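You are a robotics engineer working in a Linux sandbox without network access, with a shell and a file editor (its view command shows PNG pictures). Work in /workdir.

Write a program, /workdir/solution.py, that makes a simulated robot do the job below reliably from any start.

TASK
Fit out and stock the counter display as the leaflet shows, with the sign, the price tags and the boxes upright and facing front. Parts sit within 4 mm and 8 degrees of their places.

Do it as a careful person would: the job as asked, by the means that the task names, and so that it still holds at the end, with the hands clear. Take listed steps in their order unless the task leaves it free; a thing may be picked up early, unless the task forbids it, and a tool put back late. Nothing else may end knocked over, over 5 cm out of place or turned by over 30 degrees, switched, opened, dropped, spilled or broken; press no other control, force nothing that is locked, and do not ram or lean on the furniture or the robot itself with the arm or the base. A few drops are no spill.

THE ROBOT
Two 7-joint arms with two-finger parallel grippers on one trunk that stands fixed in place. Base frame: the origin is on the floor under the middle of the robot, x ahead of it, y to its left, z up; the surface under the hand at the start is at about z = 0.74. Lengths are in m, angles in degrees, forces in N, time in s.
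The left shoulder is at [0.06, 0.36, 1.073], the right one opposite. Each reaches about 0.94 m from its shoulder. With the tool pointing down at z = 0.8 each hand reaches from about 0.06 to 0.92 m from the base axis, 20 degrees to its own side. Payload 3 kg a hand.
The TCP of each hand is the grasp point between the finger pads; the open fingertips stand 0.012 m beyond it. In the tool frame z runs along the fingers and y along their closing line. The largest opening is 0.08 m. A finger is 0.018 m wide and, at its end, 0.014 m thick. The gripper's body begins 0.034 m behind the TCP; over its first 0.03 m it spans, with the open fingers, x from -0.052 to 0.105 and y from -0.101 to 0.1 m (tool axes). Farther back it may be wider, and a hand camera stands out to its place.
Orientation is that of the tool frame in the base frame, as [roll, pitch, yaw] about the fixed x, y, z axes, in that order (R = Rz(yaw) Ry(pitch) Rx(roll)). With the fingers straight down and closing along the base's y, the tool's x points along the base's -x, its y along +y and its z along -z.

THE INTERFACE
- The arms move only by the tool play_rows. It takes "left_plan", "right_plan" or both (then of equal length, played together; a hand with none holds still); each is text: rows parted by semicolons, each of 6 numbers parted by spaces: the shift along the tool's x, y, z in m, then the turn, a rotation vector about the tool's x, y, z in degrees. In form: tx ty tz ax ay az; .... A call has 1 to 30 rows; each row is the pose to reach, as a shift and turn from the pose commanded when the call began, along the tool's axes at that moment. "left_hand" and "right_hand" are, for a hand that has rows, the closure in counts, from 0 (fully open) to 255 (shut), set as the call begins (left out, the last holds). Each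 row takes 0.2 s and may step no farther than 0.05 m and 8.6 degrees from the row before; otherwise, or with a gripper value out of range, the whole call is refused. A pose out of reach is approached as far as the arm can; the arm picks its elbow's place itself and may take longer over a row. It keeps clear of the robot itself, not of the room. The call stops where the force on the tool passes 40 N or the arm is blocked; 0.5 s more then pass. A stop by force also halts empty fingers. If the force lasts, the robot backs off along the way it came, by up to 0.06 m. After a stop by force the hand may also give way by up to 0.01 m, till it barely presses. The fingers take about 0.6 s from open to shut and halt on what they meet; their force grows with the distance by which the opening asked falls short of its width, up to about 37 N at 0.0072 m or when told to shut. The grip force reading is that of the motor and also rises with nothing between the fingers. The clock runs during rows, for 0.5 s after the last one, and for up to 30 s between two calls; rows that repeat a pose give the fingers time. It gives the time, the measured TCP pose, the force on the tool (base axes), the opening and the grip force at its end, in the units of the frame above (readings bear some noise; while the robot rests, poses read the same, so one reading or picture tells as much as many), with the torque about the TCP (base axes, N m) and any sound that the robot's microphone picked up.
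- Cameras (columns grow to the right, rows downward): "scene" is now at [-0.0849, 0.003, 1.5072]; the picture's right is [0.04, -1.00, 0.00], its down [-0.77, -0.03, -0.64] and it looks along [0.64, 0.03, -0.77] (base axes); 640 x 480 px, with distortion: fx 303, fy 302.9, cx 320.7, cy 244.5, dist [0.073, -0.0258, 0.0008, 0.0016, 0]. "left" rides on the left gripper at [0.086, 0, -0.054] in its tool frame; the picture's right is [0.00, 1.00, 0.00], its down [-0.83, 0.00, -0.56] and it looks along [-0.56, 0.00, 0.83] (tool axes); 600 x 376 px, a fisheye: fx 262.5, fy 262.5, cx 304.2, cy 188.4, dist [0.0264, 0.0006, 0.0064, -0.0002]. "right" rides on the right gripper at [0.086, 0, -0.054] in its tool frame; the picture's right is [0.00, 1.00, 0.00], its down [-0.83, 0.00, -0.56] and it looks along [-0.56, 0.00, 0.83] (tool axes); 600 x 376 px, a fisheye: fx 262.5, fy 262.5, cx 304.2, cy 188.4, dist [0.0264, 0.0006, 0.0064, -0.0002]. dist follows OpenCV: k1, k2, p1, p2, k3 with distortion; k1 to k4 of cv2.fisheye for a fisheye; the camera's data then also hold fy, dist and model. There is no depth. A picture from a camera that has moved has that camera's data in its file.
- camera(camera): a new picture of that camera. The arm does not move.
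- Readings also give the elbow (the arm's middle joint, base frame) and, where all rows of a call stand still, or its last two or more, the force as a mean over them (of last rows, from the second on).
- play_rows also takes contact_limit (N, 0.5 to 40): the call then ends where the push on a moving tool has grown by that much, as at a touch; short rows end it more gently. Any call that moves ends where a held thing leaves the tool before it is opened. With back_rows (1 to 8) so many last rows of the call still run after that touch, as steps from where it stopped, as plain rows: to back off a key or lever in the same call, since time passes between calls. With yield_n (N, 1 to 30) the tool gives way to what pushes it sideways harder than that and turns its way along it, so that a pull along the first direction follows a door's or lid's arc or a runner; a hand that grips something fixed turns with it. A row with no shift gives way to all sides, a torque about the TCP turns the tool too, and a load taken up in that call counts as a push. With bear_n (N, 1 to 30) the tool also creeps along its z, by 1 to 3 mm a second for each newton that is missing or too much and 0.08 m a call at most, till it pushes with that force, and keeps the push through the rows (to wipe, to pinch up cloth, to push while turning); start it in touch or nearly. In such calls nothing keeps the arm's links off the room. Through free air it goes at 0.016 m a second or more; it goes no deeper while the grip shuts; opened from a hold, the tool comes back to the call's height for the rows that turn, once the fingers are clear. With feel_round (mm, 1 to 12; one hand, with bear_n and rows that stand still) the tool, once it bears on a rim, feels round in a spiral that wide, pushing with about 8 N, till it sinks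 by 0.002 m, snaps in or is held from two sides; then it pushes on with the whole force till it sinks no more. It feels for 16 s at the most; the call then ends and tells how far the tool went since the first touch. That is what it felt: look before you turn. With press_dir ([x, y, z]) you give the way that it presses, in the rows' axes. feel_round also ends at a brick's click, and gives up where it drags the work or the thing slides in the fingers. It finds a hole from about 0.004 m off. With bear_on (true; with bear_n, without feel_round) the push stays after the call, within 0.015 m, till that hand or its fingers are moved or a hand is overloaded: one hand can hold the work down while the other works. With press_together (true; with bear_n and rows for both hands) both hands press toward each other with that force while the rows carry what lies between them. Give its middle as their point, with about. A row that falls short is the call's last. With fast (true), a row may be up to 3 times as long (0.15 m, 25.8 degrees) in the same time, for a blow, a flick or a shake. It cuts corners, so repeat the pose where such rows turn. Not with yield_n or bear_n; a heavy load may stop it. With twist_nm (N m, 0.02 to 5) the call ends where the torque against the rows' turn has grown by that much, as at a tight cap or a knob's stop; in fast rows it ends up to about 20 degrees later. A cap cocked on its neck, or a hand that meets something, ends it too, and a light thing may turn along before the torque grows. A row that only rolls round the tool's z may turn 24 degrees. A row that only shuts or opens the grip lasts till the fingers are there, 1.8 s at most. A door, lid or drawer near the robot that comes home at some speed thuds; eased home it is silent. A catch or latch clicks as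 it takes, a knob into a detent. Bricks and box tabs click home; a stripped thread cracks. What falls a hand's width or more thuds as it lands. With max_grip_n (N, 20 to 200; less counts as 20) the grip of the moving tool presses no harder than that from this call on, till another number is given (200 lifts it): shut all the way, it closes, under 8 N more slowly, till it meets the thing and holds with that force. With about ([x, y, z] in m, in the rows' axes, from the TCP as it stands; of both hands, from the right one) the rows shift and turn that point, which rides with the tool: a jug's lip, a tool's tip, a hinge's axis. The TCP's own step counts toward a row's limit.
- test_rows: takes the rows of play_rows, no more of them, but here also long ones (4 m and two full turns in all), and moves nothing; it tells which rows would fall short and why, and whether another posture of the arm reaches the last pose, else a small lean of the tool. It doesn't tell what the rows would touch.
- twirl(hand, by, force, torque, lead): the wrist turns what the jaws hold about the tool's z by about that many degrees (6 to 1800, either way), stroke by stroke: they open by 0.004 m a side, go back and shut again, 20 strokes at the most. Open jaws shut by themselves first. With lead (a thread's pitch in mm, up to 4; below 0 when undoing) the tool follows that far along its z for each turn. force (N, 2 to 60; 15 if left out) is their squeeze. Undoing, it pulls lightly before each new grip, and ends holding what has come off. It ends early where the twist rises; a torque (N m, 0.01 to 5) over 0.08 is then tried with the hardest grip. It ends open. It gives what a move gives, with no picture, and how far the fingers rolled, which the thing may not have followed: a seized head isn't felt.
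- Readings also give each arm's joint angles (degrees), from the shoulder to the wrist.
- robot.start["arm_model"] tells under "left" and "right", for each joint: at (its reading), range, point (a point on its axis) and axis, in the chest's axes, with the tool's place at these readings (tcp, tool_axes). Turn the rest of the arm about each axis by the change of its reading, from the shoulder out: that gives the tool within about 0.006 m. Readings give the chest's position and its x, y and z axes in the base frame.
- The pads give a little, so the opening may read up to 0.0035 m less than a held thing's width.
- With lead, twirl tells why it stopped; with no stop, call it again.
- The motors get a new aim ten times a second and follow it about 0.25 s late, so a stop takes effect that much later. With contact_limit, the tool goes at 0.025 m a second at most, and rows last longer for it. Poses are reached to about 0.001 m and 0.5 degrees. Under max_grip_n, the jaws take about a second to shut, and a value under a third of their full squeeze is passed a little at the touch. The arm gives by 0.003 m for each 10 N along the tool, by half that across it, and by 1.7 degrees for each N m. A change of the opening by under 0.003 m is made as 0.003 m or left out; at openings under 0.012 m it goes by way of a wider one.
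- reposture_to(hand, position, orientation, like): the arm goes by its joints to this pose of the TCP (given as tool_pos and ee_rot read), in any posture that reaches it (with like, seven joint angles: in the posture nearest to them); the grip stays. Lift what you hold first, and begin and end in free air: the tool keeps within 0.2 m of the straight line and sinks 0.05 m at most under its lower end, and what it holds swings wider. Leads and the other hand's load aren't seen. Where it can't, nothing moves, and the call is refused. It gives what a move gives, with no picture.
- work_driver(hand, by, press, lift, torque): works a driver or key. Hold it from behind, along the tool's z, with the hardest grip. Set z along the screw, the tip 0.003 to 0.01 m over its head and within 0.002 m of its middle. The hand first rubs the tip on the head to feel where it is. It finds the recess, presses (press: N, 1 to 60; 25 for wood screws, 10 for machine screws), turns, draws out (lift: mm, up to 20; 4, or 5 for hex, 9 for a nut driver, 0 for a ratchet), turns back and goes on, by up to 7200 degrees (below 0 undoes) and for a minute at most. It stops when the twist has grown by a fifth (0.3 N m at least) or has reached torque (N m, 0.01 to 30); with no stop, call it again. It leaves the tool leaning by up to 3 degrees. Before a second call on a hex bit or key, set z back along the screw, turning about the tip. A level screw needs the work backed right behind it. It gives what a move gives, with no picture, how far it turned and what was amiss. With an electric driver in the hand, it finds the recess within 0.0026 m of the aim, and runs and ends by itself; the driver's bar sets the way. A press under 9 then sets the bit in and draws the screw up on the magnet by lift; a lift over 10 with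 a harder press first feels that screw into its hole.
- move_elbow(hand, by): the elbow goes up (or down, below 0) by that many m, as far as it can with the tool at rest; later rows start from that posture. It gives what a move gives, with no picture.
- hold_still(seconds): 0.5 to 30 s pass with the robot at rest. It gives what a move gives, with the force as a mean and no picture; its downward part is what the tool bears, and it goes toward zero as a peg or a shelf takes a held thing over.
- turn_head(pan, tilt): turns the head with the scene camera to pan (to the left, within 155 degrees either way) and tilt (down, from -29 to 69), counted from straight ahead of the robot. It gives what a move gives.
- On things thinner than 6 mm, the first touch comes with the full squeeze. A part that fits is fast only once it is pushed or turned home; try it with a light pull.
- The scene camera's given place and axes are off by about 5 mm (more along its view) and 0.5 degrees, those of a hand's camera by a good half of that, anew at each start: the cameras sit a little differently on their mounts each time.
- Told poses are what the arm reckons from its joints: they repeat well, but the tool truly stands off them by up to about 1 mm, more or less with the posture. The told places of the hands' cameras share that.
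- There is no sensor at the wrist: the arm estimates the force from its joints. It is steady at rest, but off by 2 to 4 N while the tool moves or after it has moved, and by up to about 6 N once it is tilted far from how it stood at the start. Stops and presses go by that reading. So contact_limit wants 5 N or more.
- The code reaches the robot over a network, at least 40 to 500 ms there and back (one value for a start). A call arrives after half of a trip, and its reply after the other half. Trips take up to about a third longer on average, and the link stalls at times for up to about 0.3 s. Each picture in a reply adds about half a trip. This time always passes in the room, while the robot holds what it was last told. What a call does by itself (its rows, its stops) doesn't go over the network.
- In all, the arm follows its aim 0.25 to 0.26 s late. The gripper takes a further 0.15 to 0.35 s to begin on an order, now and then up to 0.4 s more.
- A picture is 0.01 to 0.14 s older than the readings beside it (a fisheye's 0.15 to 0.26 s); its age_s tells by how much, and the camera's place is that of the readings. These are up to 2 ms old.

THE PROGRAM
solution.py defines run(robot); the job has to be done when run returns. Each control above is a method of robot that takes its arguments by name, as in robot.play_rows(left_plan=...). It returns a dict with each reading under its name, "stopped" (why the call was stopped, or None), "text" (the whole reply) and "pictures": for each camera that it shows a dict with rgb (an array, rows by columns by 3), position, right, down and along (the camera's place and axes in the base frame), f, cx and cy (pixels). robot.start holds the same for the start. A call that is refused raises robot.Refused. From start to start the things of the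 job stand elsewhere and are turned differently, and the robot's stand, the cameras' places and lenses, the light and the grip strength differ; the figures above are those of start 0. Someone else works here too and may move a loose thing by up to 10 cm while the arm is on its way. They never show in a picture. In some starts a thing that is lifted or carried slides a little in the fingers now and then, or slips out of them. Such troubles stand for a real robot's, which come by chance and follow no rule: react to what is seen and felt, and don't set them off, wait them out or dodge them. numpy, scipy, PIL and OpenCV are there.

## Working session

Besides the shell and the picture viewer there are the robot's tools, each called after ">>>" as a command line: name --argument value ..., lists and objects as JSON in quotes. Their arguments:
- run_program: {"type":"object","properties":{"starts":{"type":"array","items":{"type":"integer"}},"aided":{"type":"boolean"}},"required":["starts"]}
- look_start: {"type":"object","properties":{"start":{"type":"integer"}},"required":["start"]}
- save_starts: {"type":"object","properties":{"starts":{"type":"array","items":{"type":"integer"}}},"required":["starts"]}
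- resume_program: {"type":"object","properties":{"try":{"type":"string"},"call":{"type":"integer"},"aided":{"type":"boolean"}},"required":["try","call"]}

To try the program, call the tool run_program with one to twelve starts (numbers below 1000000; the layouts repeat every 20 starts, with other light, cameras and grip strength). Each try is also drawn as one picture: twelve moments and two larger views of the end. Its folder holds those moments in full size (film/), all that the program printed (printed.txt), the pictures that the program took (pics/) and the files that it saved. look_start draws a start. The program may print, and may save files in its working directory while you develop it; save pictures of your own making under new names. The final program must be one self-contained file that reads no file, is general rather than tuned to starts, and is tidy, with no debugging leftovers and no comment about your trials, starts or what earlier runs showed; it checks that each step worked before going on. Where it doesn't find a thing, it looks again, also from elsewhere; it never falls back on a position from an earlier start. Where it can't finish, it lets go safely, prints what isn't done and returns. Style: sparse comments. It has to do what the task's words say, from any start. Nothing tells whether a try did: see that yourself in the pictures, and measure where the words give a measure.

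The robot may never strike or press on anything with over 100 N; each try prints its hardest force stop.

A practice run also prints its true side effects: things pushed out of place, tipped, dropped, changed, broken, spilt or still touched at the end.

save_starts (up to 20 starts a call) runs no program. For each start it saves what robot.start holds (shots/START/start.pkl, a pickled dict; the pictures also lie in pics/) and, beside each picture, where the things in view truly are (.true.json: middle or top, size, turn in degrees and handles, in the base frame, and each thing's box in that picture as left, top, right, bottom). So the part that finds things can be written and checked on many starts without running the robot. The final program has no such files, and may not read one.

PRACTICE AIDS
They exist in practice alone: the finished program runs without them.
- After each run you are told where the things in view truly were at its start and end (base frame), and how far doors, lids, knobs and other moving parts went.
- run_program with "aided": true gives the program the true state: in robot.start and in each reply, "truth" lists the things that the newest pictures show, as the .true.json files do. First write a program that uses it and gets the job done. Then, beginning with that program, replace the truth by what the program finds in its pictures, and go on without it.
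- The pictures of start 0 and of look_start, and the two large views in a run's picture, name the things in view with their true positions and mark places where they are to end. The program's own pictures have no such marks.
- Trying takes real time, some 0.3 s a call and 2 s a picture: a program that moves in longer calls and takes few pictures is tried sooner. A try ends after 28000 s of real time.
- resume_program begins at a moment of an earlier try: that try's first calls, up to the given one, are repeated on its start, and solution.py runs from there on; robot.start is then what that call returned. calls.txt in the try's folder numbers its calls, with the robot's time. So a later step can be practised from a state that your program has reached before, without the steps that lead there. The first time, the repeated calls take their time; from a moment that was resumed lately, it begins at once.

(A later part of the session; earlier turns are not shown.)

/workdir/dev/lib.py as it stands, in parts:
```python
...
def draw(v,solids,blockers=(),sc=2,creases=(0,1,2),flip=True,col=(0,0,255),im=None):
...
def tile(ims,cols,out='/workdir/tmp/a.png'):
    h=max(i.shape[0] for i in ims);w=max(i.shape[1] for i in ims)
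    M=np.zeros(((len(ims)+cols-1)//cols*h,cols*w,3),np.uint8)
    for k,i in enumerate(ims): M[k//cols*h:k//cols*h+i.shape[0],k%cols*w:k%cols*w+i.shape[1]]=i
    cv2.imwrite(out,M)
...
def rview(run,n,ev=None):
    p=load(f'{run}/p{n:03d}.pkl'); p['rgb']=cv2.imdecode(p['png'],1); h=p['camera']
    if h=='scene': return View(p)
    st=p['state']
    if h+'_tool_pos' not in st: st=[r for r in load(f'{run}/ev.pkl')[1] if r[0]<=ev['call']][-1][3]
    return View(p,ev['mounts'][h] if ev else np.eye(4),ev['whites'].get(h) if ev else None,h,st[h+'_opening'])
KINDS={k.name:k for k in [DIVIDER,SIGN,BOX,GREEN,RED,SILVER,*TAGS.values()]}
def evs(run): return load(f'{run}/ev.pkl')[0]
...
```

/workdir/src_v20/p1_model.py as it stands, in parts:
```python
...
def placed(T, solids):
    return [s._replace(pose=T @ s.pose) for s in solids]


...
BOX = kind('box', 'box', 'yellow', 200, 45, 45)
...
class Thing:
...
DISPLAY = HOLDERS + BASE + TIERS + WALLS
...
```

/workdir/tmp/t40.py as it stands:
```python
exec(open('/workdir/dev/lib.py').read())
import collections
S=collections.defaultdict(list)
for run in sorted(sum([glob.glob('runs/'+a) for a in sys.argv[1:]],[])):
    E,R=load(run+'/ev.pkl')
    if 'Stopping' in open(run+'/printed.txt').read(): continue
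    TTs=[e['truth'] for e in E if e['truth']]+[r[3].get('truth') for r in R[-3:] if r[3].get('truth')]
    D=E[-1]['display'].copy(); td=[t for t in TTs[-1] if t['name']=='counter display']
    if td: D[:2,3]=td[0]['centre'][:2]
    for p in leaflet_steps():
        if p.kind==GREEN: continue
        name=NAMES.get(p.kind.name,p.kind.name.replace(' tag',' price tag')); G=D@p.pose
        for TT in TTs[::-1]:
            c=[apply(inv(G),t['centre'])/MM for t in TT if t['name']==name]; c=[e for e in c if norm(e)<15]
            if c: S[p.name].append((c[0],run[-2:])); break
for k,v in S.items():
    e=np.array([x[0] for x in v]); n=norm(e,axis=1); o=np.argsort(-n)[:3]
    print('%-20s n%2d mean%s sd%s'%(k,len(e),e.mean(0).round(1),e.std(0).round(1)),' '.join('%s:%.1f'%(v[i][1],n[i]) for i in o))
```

```bash
cd /workdir && python3 dev/anom.py '041_*0' '041_*7' '041_*5' '041_*3'| grep -v ' scan ' | awk '/^==/{n=0} {n++; if(n<42) print}' | cut -c1-140; python3 tmp/t40.py '041_*'
```

```text
== 041_start130
upper divider: r c1.2 s-3 cam+1 ln-0 rl0 rel[0 0] t=96
  down p17 #73 short15.7 F[-1.5 -0.7 0.5] stopped in row 6 (right hand): q[9 49 30 80 -26 58 -134]
  down p17 #74 short16.3 F[-3.9 -0.5 2.1] stopped in row 5 (right hand): q[9 49 30 80 -26 59 -133]
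white tag: l c0.9 s-1 cam-1 ln0 rl0 rel[0 -0] t=479
  down p48 #265 short15.2 F[-1.8 -1.0 1.1] stopped in row 6 (left hand):  q[23 19 4 142 -5 18 -60]
red tag: l c2.1 s4 cam-1 ln-7 rl0 rel[-0 0] t=553
  down p54 #298 short15.9 F[-0.4 0.7 -0.2] stopped in row 6 (left hand):  q[33 36 16 110 -22 41 -28]
  down p54 #299 short15.7 F[-1.7 -0.6 1.0] stopped in row 5 (left hand):  q[33 37 16 110 -22 42 -28]
top box, front: l c3.6 s-27 cam-1 ln0 rl0 rel[0 21] t=794
  note p81 #423 STRAIGHTEN left [0.0 -2.5 -0.0 0.0 0.0 0.3]
red roll, back: l c6.6 s65 cam+1 ln-7 rl32 rel[-4 11] t=1056
  note p108 #560 off [2.9 -1.7 0.3 -0.0 0.2 -0.1] true[2.3 -0.7 0.3] y-0 t61
red roll, back: l c16.2 s69 cam+1 ln-0 rl31 rel[-2 10] t=1152
  near p110 #572 sup0.89 [-0.3 -0.6 -0.0 0.0 -0.0 -0.2] e0.11 true[-0.9 0.8 -0.1] y-0 t61
  near p112 #583 sup0.85 [0.2 -0.4 -0.0 -0.0 -0.0 0.3] e0.22 true[-1.1 0.7 -0.1] y-0 t61
  note p112 #585 SETBACK the fingers met something
  note p113 #588 off [3.1 -1.3 0.5 -0.0 0.5 -0.2] true[2.3 -0.7 0.3] y-0 t61
red roll, back: r c20.6 s65 cam+1 ln0 rl28 rel[-1 12] t=1247
  note p115 #600 SETBACK the fingers met something
  note p116 #606 off [3.0 -1.3 0.5 -0.0 0.7 -0.3] true[2.3 -0.7 0.3] y-0 t60
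  note p117 #613 SETBACK no hand can take it there
  note p118 #619 off [3.1 -1.2 0.5 -0.0 0.7 -0.3] true[2.3 -0.7 0.3] y-0 t60
red roll, top: r c2.3 s26 cam+1 ln-0 rl11 rel[0 7] t=1622
  near p138 #722 sup0.61 [3.1 0.3 -0.1 -0.0 0.0 0.1] e0.24
  near p140 #731 sup0.65 [2.8 0.3 -0.1 -0.0 -0.0 0.1] e0.27
silver roll, top: l c3.5 s-35 cam-1 ln0 rl14 rel[-6 6] t=1699
  sight p149 #771 sup0.35/223 [1.0 0.3 -0.0 0.0]
FINAL 2 unseen; red roll, back [2.7 -0.5 0.3]; box, front [0.4 -2.3 0.2]
== 041_start133
white tag: l c0.9 s-1 cam-1 ln0 rl0 rel[0 0] t=442
  down p47 #242 short15.4 F[0.7 -1.1 -2.5] stopped in row 5 (left hand):  q[14 18 12 147 -13 16 -48]
red tag: r c3.4 s8 cam+1 ln-0 rl0 rel[0 0] t=515
  down p53 #279 short17.3 F[-0.6 2.2 0.7] stopped in row 6 (right hand): q[36 20 -2 140 3 20 -61]
  down p53 #280 short16.9 F[-0.9 1.5 3.9] stopped in row 5 (right hand): q[37 20 -2 140 2 19 -61]
box, back: l c3.2 s-39 cam-1 ln-0 rl0 rel[-0 -0] t=604
  note p59 #315 CARRY stopped in row 5 (left hand): the held thing left the tool
box, back: l c4.6 s-38 cam-1 ln0 rl0 rel[-0 -0] t=667
  pre p63 #327 sup0.31 [0.2 -2.4 -0.0 0.0 0.0 -2.8] e0.27 true[-11.5 -5.1 9.8] y2 t44
  again p64 #329 sup0.46 [-12.9 2.8 -0.9 -0.0 -0.4 0.3] e0.18 true[1.3 -9.7 10.6] y-1 t44
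box, back: l c4.6 s-38 cam-1 ln0 rl0 rel[-0 -0] t=691
  pre p68 #337 sup0.43 [-1.0 1.7 -0.1 -0.0 0.1 0.9] e0.36 true[0.6 -9.1 9.8] y-1 t44
  again p69 #339 sup0.46 [0.1 -6.2 0.3 -0.0 -0.0 -0.0] e0.43 true[-0.4 -1.2 9.4] y-0 t44
box, back: l c4.6 s-38 cam-1 ln0 rl0 rel[-0 -0] t=715
  pre p73 #347 sup0.48 [1.1 1.8 -0.1 0.0 -0.0 0.9] e0.49 true[0.6 -9.1 9.8] y-1 t44
  again p74 #349 sup0.48 [2.2 -6.3 0.4 0.0 0.0 0.0] e0.48 true[-0.3 -1.0 9.3] y-0 t44
box, back: l c4.6 s-38 cam-1 ln0 rl0 rel[-0 -0] t=739
  pre p78 #357 sup0.46 [1.3 1.7 -0.1 0.0 0.0 0.9] e0.42 true[0.5 -9.1 9.8] y-1 t44
  again p79 #359 sup0.49 [2.3 -6.4 0.4 -0.0 -0.0 -0.0] e0.50 true[-0.3 -1.1 9.3] y-0 t44
box, back: l c4.6 s-38 cam-1 ln0 rl0 rel[-0 -0] t=764
  pre p83 #367 sup0.45 [1.3 1.7 -0.1 -0.0 0.1 0.9] e0.36 true[0.8 -8.8 9.8] y-1 t44
  again p84 #369 sup0.48 [2.5 -6.3 0.3 -0.0 -0.0 -0.0] e0.48 true[-0.2 -0.9 9.4] y-0 t44
box, back: l c4.7 s-38 cam-1 ln0 rl0 rel[0 2] t=788
  pre p88 #377 sup0.45 [1.5 1.4 -0.0 -0.0 -0.0 0.9] e0.44 true[0.6 -8.8 9.7] y-1 t44
  again p89 #379 sup0.49 [2.4 -6.4 0.3 -0.0 -0.0 -0.0] e0.51 true[-0.2 -1.0 9.4] y-0 t44
  note p92 #385 SETBACK it is not where it was seen
box, front: l c3.5 s-31 cam-1 ln0 rl0 rel[0 22] t=889
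  pre p99 #417 sup0.45 [1.5 1.6 -0.0 0.0 -0.0 0.8] e0.44 true[0.4 -9.0 9.7] y-1 t44
  again p100 #419 sup0.49 [2.4 -6.5 0.4 -0.0 -0.0 -0.0] e0.50 true[-0.4 -0.9 9.3] y-0 t44
top box, back: l c1.5 s-32 cam-1 ln0 rl0 rel[0 0] t=974
  pre p111 #457 sup0.47 [1.9 1.6 -0.1 0.0 0.0 0.3] e0.44 true[0.1 -9.0 9.8] y-1 t44
  again p112 #459 sup0.49 [3.2 4.9 0.3 -0.0 0.1 -0.1] e0.32 true[-1.1 -12.3 9.4] y-0 t44
top box, back: l c1.5 s-32 cam-1 ln0 rl0 rel[0 1] t=998
  pre p116 #467 sup0.46 [1.4 2.0 -0.1 0.0 0.0 0.9] e0.47 true[0.7 -9.3 9.8] y-1 t44
  again p117 #469 sup0.49 [2.5 -6.2 0.5 -0.0 -0.0 -0.0] e0.50 true[-0.3 -1.1 9.2] y-0 t44
top box, back: l c1.5 s-31 cam-1 ln0 rl0 rel[0 0] t=1022
  pre p121 #477 sup0.46 [1.5 1.4 -0.1 0.0 -0.0 0.9] e0.44 true[0.8 -8.9 9.8] y-1 t44
  again p122 #479 sup0.48 [2.6 -6.6 0.3 -0.0 -0.0 -0.0] e0.49 true[-0.2 -1.0 9.4] y-0 t44
top box, back: l c1.6 s-32 cam-1 ln0 rl0 rel[0 2] t=1045
  pre p126 #487 sup0.46 [1.1 1.6 -0.1 0.0 0.0 0.9] e0.36 true[0.9 -9.0 9.8] y-1 t44
== 041_start135
upper divider: r c0.9 s-1 cam-1 ln0 rl0 rel[-0 0] t=94
  down p17 #67 short18.2 F[-0.9 0.0 -1.1] stopped in row 6 (right hand): q[44 50 -11 70 9 60 34]
  down p17 #68 short17.8 F[-2.3 0.2 2.2] stopped in row 6 (right hand): q[45 50 -11 71 9 60 34]
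white tag: l c1.4 s3 cam-1 ln0 rl0 rel[0 0] t=480
  down p48 #249 short14.1 F[1.0 1.7 2.5] stopped in row 7 (left hand):  q[19 14 2 153 -3 13 -68]
red tag: r c4.5 s9 cam+1 ln-0 rl0 rel[0 0] t=545
  down p54 #286 short14.5 F[-0.1 -0.1 -1.2] stopped in row 7 (right hand): q[46 24 -3 134 3 22 -49]
top box, back: l c1.6 s-32 cam-1 ln0 rl0 rel[0 -0] t=754
  watch p72 #367 op44.5 F[2.6 0.2 0.8] true[-1.8 -0.1 -28.7] y1 t0 d[0.0 -0.0 0.0 0.0 0.0 -0.0]
  watch p73 #370 op44.5 F[1.2 1.8 -0.8] true[-1.5 0.1 -28.4] y1 t0 d[0.0 -0.0 0.0 0.0 0.0 -0.0]
  down p73 #374 short29.9 F[1.8 0.3 1.2] stopped in row 16 (left hand): q[6 27 5 104 -3 49 -79]
  shown p74 #378 sup0.27 [-5.7 -0.0 -19.5 0.0 -4.4 -0.0] e0.53 true[1.2 -0.1 -11.7] y0 t4
  watch p75 #381 op44.5 F[2.1 0.7 0.2] true[-3.1 -0.2 -33.5] y0 t6 d[0.0 -0.0 0.0 0.0 0.0 -0.0]
  down p75 #385 short31.1 F[1.4 0.5 1.7] stopped in row 15 (left hand): q[5 26 6 105 -3 49 -78]
  shown p76 #389 sup0.28 [-5.3 0.0 -18.0 0.0 -9.2 0.0] e0.71 true[2.2 -1.1 -12.9] y0 t1
  watch p77 #392 op44.5 F[2.9 0.0 -0.8] true[-1.3 -0.7 -30.4] y1 t0 d[0.0 -0.0 0.0 0.0 0.0 -0.0]
  down p77 #396 short31.4 F[1.3 0.8 1.1] stopped in row 15 (left hand): q[3 27 8 104 -4 49 -78]
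  note p77 #396 CARRY it does not go into its place
  watch p78 #399 op44.5 F[0.5 1.3 0.4] true[-0.8 -0.2 -29.5] y1 t0 d[0.0 -0.0 0.0 0.0 0.0 -0.0]
  down p78 #405 short30.6 F[3.1 0.5 1.6] stopped in row 15 (left hand): q[-13 34 -8 115 8 31 -28]
  shown p79 #409 sup0.28 [-1.5 0.0 -8.3 0.0 2.7 0.0] e0.35 true[-3.1 -0.1 -23.6] y1 t3
  down p79 #415 short34.1 F[1.8 0.5 2.5] stopped in row 14 (left hand): q[-14 34 -7 115 7 32 -27]
  note p79 #418 SETBACK it does not go into its place
silver roll, back: l c11.0 s65 cam+1 ln3 rl30 rel[-10 14] t=1441
  note p127 #644 CARRY there is no free way
  note p128 #651 SETBACK there is no free way
silver roll, back: l c10.4 s-68 cam-1 ln-4 rl32 rel[-10 11] t=1524
  watch p133 #671 op45.6 F[1.8 -1.4 -0.1] true[-0.1 -1.0 0.1] y-0 t54 d[-0.4 -0.3 -3.7 -0.0 3.0 -0.2]
silver roll, front: l c3.9 s-49 cam-1 ln-3 rl6 rel[-7 7] t=1618
  near p136 #690 sup0.75 [0.3 -0.4 0.0 -0.0 0.0 -0.1] e0.20 true[-0.9 0.2 0.2] y0 t45
red roll, top: r c2.5 s25 cam+1 ln-1 rl11 rel[-0 7] t=1694
  near p144 #730 sup0.82 [-2.6 0.0 -0.2 -0.0 -0.0 0.1] e0.28
silver roll, top: l c3.9 s27 cam+1 ln7 rl15 rel[-6 8] t=1780
FINAL 2 unseen; top box, back [-1.1 1.8 0.2]; red roll, back [-1.5 0.7 0.3]
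== 041_start137
yellow tag: l c1.6 s-9 cam-1 ln0 rl0 rel[0 0] t=317
  down p36 #176 short16.1 F[-0.5 0.3 1.8] stopped in row 7 (left hand):  q[17 23 5 121 -3 36 -69]
green tag: r c1.0 s1 cam+1 ln-0 rl0 rel[0 0] t=381
  post p43 #217 sup0.82 [-3.4 0.6 0.0 -0.0 -0.0 0.0] e0.69 true[3.3 -1.9 -0.1] y1 t0
  again p44 #219 sup0.86 [-1.9 -1.3 1.7 -2.6 -0.1 0.4] e0.75 true[1.8 -0.0 -1.8] y0 t0
white tag: l c0.9 s-1 cam-1 ln0 rl0 rel[-0 -0] t=457
  down p49 #251 short14.5 F[0.5 -1.0 2.1] stopped in row 6 (left hand):  q[13 18 13 147 -14 17 -54]
silver roll, back: r c11.5 s-57 cam-1 ln8 rl32 rel[-9 11] t=1190
  slide p116 #577 m0.76 [-0.9 2.2 11.8]
  watch p116 #577 op45.8 F[1.2 2.3 -2.1] true[-0.8 -0.1 2.8] y0 t74 d[-0.9 0.3 -13.5 -0.0 11.8 0.3]
  watch p117 #581 op45.8 F[-1.3 0.8 0.7] true[-1.0 0.8 -2.2] y2 t43 d[-0.9 0.3 -13.5 -0.0 11.8 0.3]
  post p118 #592 sup0.92 [-4.4 0.6 0.0 0.0 0.1 0.0] e0.82 true[1.2 -0.1 0.2] y-0 t83
  note p119 #598 off [-4.3 0.9 0.5 -0.0 0.1 0.0] true[-3.1 0.7 0.2] y-0 t83
  note p120 #600 SETBACK no hand can take it there
  note p121 #608 off [-4.3 0.8 0.5 -0.0 0.3 0.1] true[-3.1 0.7 0.2] y-0 t83
  note p122 #616 SETBACK no hand can take it there
  note p123 #624 off [-4.2 0.8 0.5 -0.0 0.4 0.0] true[-3.1 0.7 0.2] y-0 t83
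  note p124 #632 SETBACK no hand can take it there
  note p125 #640 off [-4.3 0.6 0.6 -0.0 0.4 0.1] true[-3.1 0.7 0.2] y-0 t83
  note p126 #648 SETBACK no hand can take it there
  note p127 #656 off [-4.2 0.6 0.6 -0.0 0.4 0.1] true[-3.1 0.7 0.2] y-0 t83
  note p128 #664 SETBACK no hand can take it there
  note p129 #672 off [-3.9 0.8 0.6 -0.0 0.4 0.0] true[-3.1 0.7 0.2] y-0 t83
  note p130 #680 SETBACK no hand can take it there
  note p131 #688 off [-4.2 0.7 0.7 -0.0 0.4 0.1] true[-3.1 0.7 0.2] y-0 t83
  note p132 #696 SETBACK no hand can take it there
  note p133 #704 off [-4.1 0.8 0.7 -0.0 0.5 0.1] true[-3.1 0.7 0.2] y-0 t83
  note p134 #712 SETBACK no hand can take it there
FINAL 4 unseen; silver roll, back [-2.7 0.8 0.2]; sign [1.3 -1.1 1.0]
== 041_start140
lower divider: r c5.2 s-18 cam+1 ln27 rl0 rel[0 0] t=145
  down p23 #95 short16.7 F[-2.5 -0.1 -1.6] stopped in row 6 (right hand): q[16 40 0 98 41 42 74]
top box, front: l c3.5 s-26 cam-1 ln0 rl0 rel[0 22] t=713
  sight p78 #392 sup0.33/76 [2.3 -0.7 0.0 -0.0]
  note p80 #403 off [1.6 3.7 0.1 0.0 -0.0 -0.1] true[0.7 4.8 0.1] y-0 t0
  note p80 #403 STRAIGHTEN right [0.0 -3.7 -0.0 0.0 0.0 0.1]
red roll, front: r c3.7 s-53 cam-1 ln-2 rl16 rel[-1 11] t=1128
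  post p114 #575 sup0.80 [-4.5 -0.3 -0.1 -0.0 -0.1 0.1] e0.56 true[2.2 60.8 0.3] y-0 t49
silver roll, back: l c9.6 s-55 cam-1 ln11 rl32 rel[-9 10] t=1191
  watch p119 #600 op45.8 F[-0.7 1.8 -1.6] true[0.1 0.2 -9.7] y0 t72 d[0.0 0.0 0.0 0.0 -0.0 -0.0]
  slide p120 #603 m0.71 [-1.1 -8.0 1.7]
  watch p120 #603 op45.8 F[-0.2 0.7 -2.5] true[0.4 -9.7 -15.3] y6 t108 d[0.6 -0.3 6.4 -0.0 -1.7 -0.1]
  down p120 #607 short7.7 F[0.0 -0.7 -1.5] stopped in row 21 (left hand): q[40 49 13 86 -42 71 72]
  shown p121 #611 sup0.46 [-2.1 -0.0 -12.3 0.0 -4.7 0.0] e0.58 true[1.1 -0.4 0.6] y-0 t76
  watch p122 #614 op45.8 F[-0.4 0.7 -3.4] true[-0.4 -2.8 -4.6] y2 t108 d[-0.0 0.0 -0.4 -0.0 -2.9 -0.1]
red roll, top: r c2.7 s-23 cam-1 ln0 rl11 rel[0 7] t=1380
  sight p134 #674 sup0.34/96 [0.1 0.3 -0.0 0.0]
silver roll, top: l c3.6 s-25 cam-1 ln-0 rl14 rel[-7 7] t=1435
  sight p140 #703 sup0.08/27 [0.4 -0.9 0.1 0.1]
  note p140 #703 CARRY the display is not where it was
  note p141 #714 SETBACK the display is not where it was
FINAL 17 unseen;
== 041_start143
yellow tag: l c1.1 s-0 cam-1 ln0 rl0 rel[0 0] t=312
  down p36 #174 short16.3 F[-0.6 0.2 -0.7] stopped in row 6 (left hand):  q[35 34 -21 107 17 43 -86]
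red tag: r c1.3 s1 cam+1 ln-0 rl0 rel[0 0] t=529
  down p55 #288 short16.4 F[0.2 -2.6 1.8] stopped in row 4 (right hand): q[36 30 -2 122 1 28 -56]
  down p55 #289 short16.1 F[-0.3 -2.1 0.4] stopped in row 5 (right hand): q[36 30 -1 122 1 28 -56]
silver roll, top: l c3.2 s-25 cam-1 ln-0 rl13 rel[-5 6] t=1420
FINAL 2 unseen; upper divider [-1.8 -0.4 0.7]; sign [0.8 -1.3 1.1]
== 041_start147
sign: l c1.5 s-22 cam-1 ln0 rl0 rel[0 0] t=237
  down p30 #148 short4.6 F[-4.4 -0.2 6.1]  q[21 27 -16 101 8 53 4]
white tag: l c1.3 s2 cam-1 ln0 rl0 rel[0 -0] t=454
  down p48 #247 short15.0 F[1.2 -2.0 0.3] stopped in row 7 (left hand):  q[47 47 -16 92 17 43 26]
  note p50 #260 off [-1.7 2.4 -0.2 0.0 0.0 -0.5] true[-2.4 3.0 -0.6] y-0 t0
red tag: r c4.6 s-15 cam+1 ln27 rl0 rel[-0 0] t=627
  sight p58 #316 sup0.34/127 [-3.7 -1.5 -1.0 0.2]
  note p60 #331 off [-3.1 0.3 0.3 -0.0 0.0 -0.5] true[-2.7 0.8 -0.6] y-0 t0
box, back: l c3.1 s-45 cam-1 ln0 rl0 rel[0 0] t=721
  down p65 #354 short5.9 F[0.4 -1.3 -1.6] stopped in row 21 (left hand): q[25 18 -11 131 7 32 11]
box, front: l c4.3 s-30 cam-1 ln2 rl0 rel[0 20] t=783
  note p73 #389 STRAIGHTEN right [-1.3 -2.3 -0.0 0.0 0.0 0.2]
top box, back: l c3.3 s-31 cam-1 ln0 rl0 rel[0 -0] t=893
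  note p82 #441 off [1.8 2.3 0.5 0.0 -0.3 -0.6] true[1.2 2.2 0.3] y-0 t0
  note p82 #441 STRAIGHTEN left [0.0 -2.3 -0.0 0.0 0.0 0.6]
top box, front: l c3.6 s-26 cam-1 ln-0 rl0 rel[0 22] t=981
  note p90 #484 STRAIGHTEN right [0.0 -1.9 -0.0 0.0 0.0 0.2]
silver roll, top: l c3.6 s23 cam+1 ln-0 rl20 rel[-2 11] t=1926
  sight p155 #822 sup0.35/77 [-1.3 1.4 -0.0 -0.0]
FINAL 2 unseen; top box, front [0.9 -2.1 0.3]; box, front [-0.1 -2.1 0.3]
upper divider        n 9 mean[-0.7  0.   0.7] sd[0.7 0.4 0.1] 43:2.0 36:1.9 47:1.3
lower divider        n 9 mean[-0.3 -0.1  0.3] sd[0.7 0.4 0.1] 31:1.2 30:1.1 32:1.1
sign                 n 9 mean[ 0.9 -0.2  1.1] sd[0.3 0.5 0.1] 43:1.9 47:1.9 36:1.6
yellow tag           n 9 mean[-0.1 -0.7  0.1] sd[0.5 0.2 0.1] 32:1.2 34:1.0 35:1.0
green tag            n 9 mean[-0.3 -0.7  0.1] sd[0.3 0.4 0.1] 34:1.6 30:1.0 43:1.0
white tag            n 9 mean[-0.6 -0.5 -0.7] sd[0.5 0.5 0.1] 34:1.8 43:1.6 36:1.4
red tag              n 9 mean[ 0.1 -0.6 -0.7] sd[0.8 0.5 0.1] 47:1.7 29:1.5 30:1.4
box, back            n 9 mean[ 0.3 -0.4  0.2] sd[0.6 1.1 0.1] 32:3.3 36:1.5 31:1.3
box, front           n 9 mean[ 0.6 -1.2  0.2] sd[0.5 1.  0.1] 31:2.9 30:2.4 47:2.1
top box, back        n 9 mean[0.3 0.2 0.2] sd[0.8 1.  0.1] 35:2.1 47:1.9 43:1.6
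top box, front       n 9 mean[0.2 0.  0.2] sd[0.5 0.8 0.1] 47:2.3 32:0.8 31:0.8
red roll, front      n 3 mean[-0.5 -1.5  0.4] sd[0.5 0.  0.1] 31:2.0 36:1.5 29:1.5
silver roll, back    n 9 mean[0.1 0.4 0.3] sd[0.5 0.4 0.1] 47:1.5 36:1.1 30:0.8
silver roll, front   n 9 mean[-0.5 -1.3  0.3] sd[0.7 0.5 0.1] 30:2.2 32:2.0 31:1.9
silver roll, top     n 9 mean[ 0.2 -0.6 -0.4] sd[0.7 0.7 0.4] 29:1.7 36:1.6 43:1.4
red roll, back       n 4 mean[0.1 0.2 0.3] sd[1.6 0.7 0.1] 30:2.7 35:1.7 47:1.5
red roll, top        n 2 mean[-0.4 -0.7 -0.6] sd[0.  0.6 0. ] 34:1.4 32:0.7
```

```bash
cd /workdir && grep -A16 -m1 '^red roll, back' runs/041_start130/log.txt | cut -c1-150; grep -A22 -m1 '^silver roll, back' runs/041_start137/log.txt | cut -c1-150;  grep -A60 -m1 '^silver roll, top' runs/041_start140/log.txt | grep -v -E 'reposture|hold_still' | cut -c1-150 | tail -12; grep -A16 -m1 '^box, back' runs/041_start132/log.txt | cut -c1-150 | grep -E 'box|post|off'; grep -E ' off ' runs/041_start132/log.txt | sed -n 8,14p
```

```text
red roll, back: l c6.6 s65 cam+1 ln-7 rl32 rel[-4 11] t=1056
  pre p102 #527 sup0.79 [1.5 -0.9 -0.2 -0.0 0.5 -0.1] e0.51 true[-3.6 1.1 0.5] y-0 t75
  near p103 #533 sup0.80 [-3.1 0.4 -0.1 0.0 -0.0 0.0] e0.93 true[-0.6 0.7 0.5] y-0 t75
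  gripped p104 #539 op41.7 F[-0.3 -1.4 -1.3] true[-2.5 1.3 0.5] y1 t74 d[-0.0 0.0 0.0 0.0 -0.0 0.0]
  slide p105 #541 m0.95 [0.0 0.0 0.0]
  watch p105 #541 op41.7 F[-0.6 -1.2 -3.4] true[-3.1 1.0 0.1] y1 t74 d[-0.0 0.0 0.0 0.0 -0.0 0.0]
  slide p106 #545 m0.86 [0.0 0.0 0.0]
  watch p106 #545 op41.6 F[-1.5 -3.2 -1.7] true[-2.9 -0.1 0.4] y1 t46 d[-0.0 0.0 0.0 0.0 -0.0 0.0]
  sight p106 #545 sup0.69/674 [-0.5 -0.5 0.3 -0.1]
  down p106 #549 short1.3 F[-0.7 -1.5 1.6]  q[22 53 34 92 -81 51 -169]
   #553 reposture_to left [39.6, 29.6, 2.4, 94.1, -1.5, 56.4, -178.4]
   #554 hold_still right [-18.0, -37.7, -21.8, 140.0, -13.1, 75.9, -32.5]
  post p107 #556 sup0.72 [3.2 -1.5 0.2 0.0 0.2 -0.2] e0.97 true[-0.9 0.8 0.1] y-0 t61
  again p108 #560 sup0.74 [2.8 -1.8 0.3 -0.0 0.2 -0.1] e0.83 true[-0.6 1.0 0.0] y-0 t61
  note p108 #560 off [2.9 -1.7 0.3 -0.0 0.2 -0.1] true[2.3 -0.7 0.3] y-0 t61
red roll, back: l c16.2 s69 cam+1 ln-0 rl31 rel[-2 10] t=1152
  post p109 #564 sup0.82 [0.6 0.8 0.1 -0.0 0.2 0.4] e0.93 true[-1.2 0.2 -0.1] y-1 t61
silver roll, back: r c11.5 s-57 cam-1 ln8 rl32 rel[-9 11] t=1190
  pre p113 #563 sup0.98 [-1.1 1.6 -0.0 0.0 0.1 0.0] e0.97 true[-0.9 -0.5 0.2] y-0 t75
  near p114 #569 sup0.98 [0.0 0.1 0.0 -0.0 0.0 -0.0] e0.94 true[-0.9 -0.5 0.2] y-0 t75
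  gripped p115 #575 op45.8 F[-1.2 0.5 0.6] true[-1.0 -0.5 0.5] y-0 t75 d[0.0 0.0 -0.0 0.0 -0.0 0.0]
  slide p116 #577 m0.76 [-0.9 2.2 11.8]
  watch p116 #577 op45.8 F[1.2 2.3 -2.1] true[-0.8 -0.1 2.8] y0 t74 d[-0.9 0.3 -13.5 -0.0 11.8 0.3]
  slide p117 #581 m0.58 [-2.0 -7.0 6.4]
  watch p117 #581 op45.8 F[-1.3 0.8 0.7] true[-1.0 0.8 -2.2] y2 t43 d[-0.9 0.3 -13.5 -0.0 11.8 0.3]
  sight p117 #581 sup0.63/651 [-1.0 -1.7 0.7 -0.1]
  down p117 #585 short1.2 F[-0.2 3.0 -0.8]  q[43 60 21 69 -61 71 -175]
   #589 reposture_to right [48.3, 31.2, 2.9, 92.8, -2.0, 55.9, -188.1]
   #590 hold_still right [48.3, 31.2, 2.9, 92.8, -2.1, 55.9, -188.0]
  post p118 #592 sup0.92 [-4.4 0.6 0.0 0.0 0.1 0.0] e0.82 true[1.2 -0.1 0.2] y-0 t83
   #595 reposture_to right [-45.9, -34.8, 0.6, 140.0, 0.4, 74.8, -45.7]
   #596 hold_still right [-45.8, -34.8, 0.5, 140.0, 0.3, 74.7, -45.7]
  again p119 #598 sup0.84 [-4.4 0.8 0.5 -0.0 0.1 0.0] e0.46 true[1.2 -0.2 -0.4] y-0 t83
  note p119 #598 off [-4.3 0.9 0.5 -0.0 0.1 0.0] true[-3.1 0.7 0.2] y-0 t83
  post p120 #600 sup0.90 [1.9 0.5 0.1 0.0 -0.0 0.1] e0.59 true[-0.7 -0.7 -0.4] y-0 t83
  note p120 #600 SETBACK no hand can take it there
   #602 reposture_to left [-46.0, -34.7, 0.8, 140.3, 0.5, 74.3, -45.5]
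   #603 hold_still right [-45.8, -34.8, 0.5, 140.0, 0.3, 74.7, -45.6]
   #606 reposture_to right [48.0, 31.8, 3.2, 91.5, -2.0, 56.8, -188.2]
   #607 hold_still right [48.0, 31.8, 3.3, 91.5, -2.1, 56.8, -188.2]
  watch p141 #706 op45.8 F[0.2 2.3 -1.0] true[-0.7 -0.0 0.7] y-0 t75 d[0.0 0.0 0.0 0.0 0.0 -0.0]
  down p141 #712 short0.7 F[-0.7 1.1 0.6] stopped in row 22 (left hand): q[-13 18 -10 156 32 9 -53]
  note p141 #714 SETBACK the display is not where it was
  calibrated p147 #733 0.49 [698.5 -23.5 739.8] 1.3 ([0.699, -0.027, 0.797], 1.0)
  calibrated p154 #757 0.27 [559.9 23.0 740.0] -92.7 ([0.699, -0.027, 0.797], 1.0)
  calibrated p160 #775 0.16 [639.3 5.2 740.0] -83.7 ([0.699, -0.027, 0.797], 1.0)
  calibrated p167 #800 0.35 [580.6 25.3 740.0] 86.5 ([0.699, -0.027, 0.797], 1.0)
  calibrated p173 #820 0.33 [579.5 26.2 740.0] 85.6 ([0.699, -0.027, 0.797], 1.0)
  calibrated p180 #839 0.27 [558.2 26.3 740.0] -92.6 ([0.699, -0.027, 0.797], 1.0)
  calibrated p186 #860 0.25 [553.3 -41.7 740.0] -92.6 ([0.699, -0.027, 0.797], 1.0)
FINAL 17 unseen; 
real 1620 s cpu 305
box, back: l c3.4 s-39 cam-1 ln0 rl0 rel[0 0] t=586
   #303 reposture_to right [-45.7, -34.8, 0.9, 139.8, 0.3, 74.9, -45.2]
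  post p61 #332 sup0.96 [0.1 0.9 0.3 -0.0 -0.7 -1.0] e0.88 true[0.5 -0.6 -0.0] y1 t0
  note p61 #332 off [0.0 0.9 0.3 0.0 -0.7 -1.0] true[0.6 0.2 0.2] y-0 t0
box, front: l c4.4 s-32 cam-1 ln0 rl0 rel[0 21] t=648
  note p61 #332 off [0.0 0.9 0.3 0.0 -0.7 -1.0] true[0.6 0.2 0.2] y-0 t0
  note p67 #360 off [0.7 1.4 0.3 0.0 -0.4 -0.3] true[1.2 0.6 0.2] y-0 t0
  note p68 #362 off [0.0 2.5 0.3 -0.0 -0.8 -0.6] true[0.6 2.2 0.2] y-0 t0
  note p69 #375 off [0.1 0.5 0.2 -0.0 -0.6 -1.1] true[0.4 -0.8 0.2] y-1 t0
  note p75 #403 off [0.4 2.1 0.2 -0.0 -0.3 -0.1] true[0.5 1.2 0.2] y-0 t0
  note p81 #431 off [0.8 1.2 0.1 0.0 -0.1 -0.1] true[1.1 0.5 0.2] y-0 t0
  note p87 #462 off [-0.8 -0.6 0.0 -0.0 0.2 -0.6] 
```

```bash
cd /workdir && cat > tmp/t76.py <<'EOF'
exec(open('/workdir/dev/lib.py').read())
run='/workdir/runs/041_start140'; E=evs(run); ims=[]
e=[e for e in E if e['what']=='sight'][-1]; v=rview(run,e['pic'],e)
ims.append(draw(v,placed(e['fit'][0],DISPLAY),placed(e['fit'][0],DISPLAY)+[Thing(KINDS[k],p).solid for k,p in e['things']],sc=1.5,creases=()))
run='/workdir/runs/041_start133'; E=evs(run)
for n in (63,64,68):
    e=[e for e in E if e['pic']==n][0]; ims.append(draw(rview(run,n,e),[Thing(BOX,e['fit'][0]).solid],sc=1.5))
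tile(ims,2)
EOF
python3 tmp/t76.py
```

```text
(no output)
```

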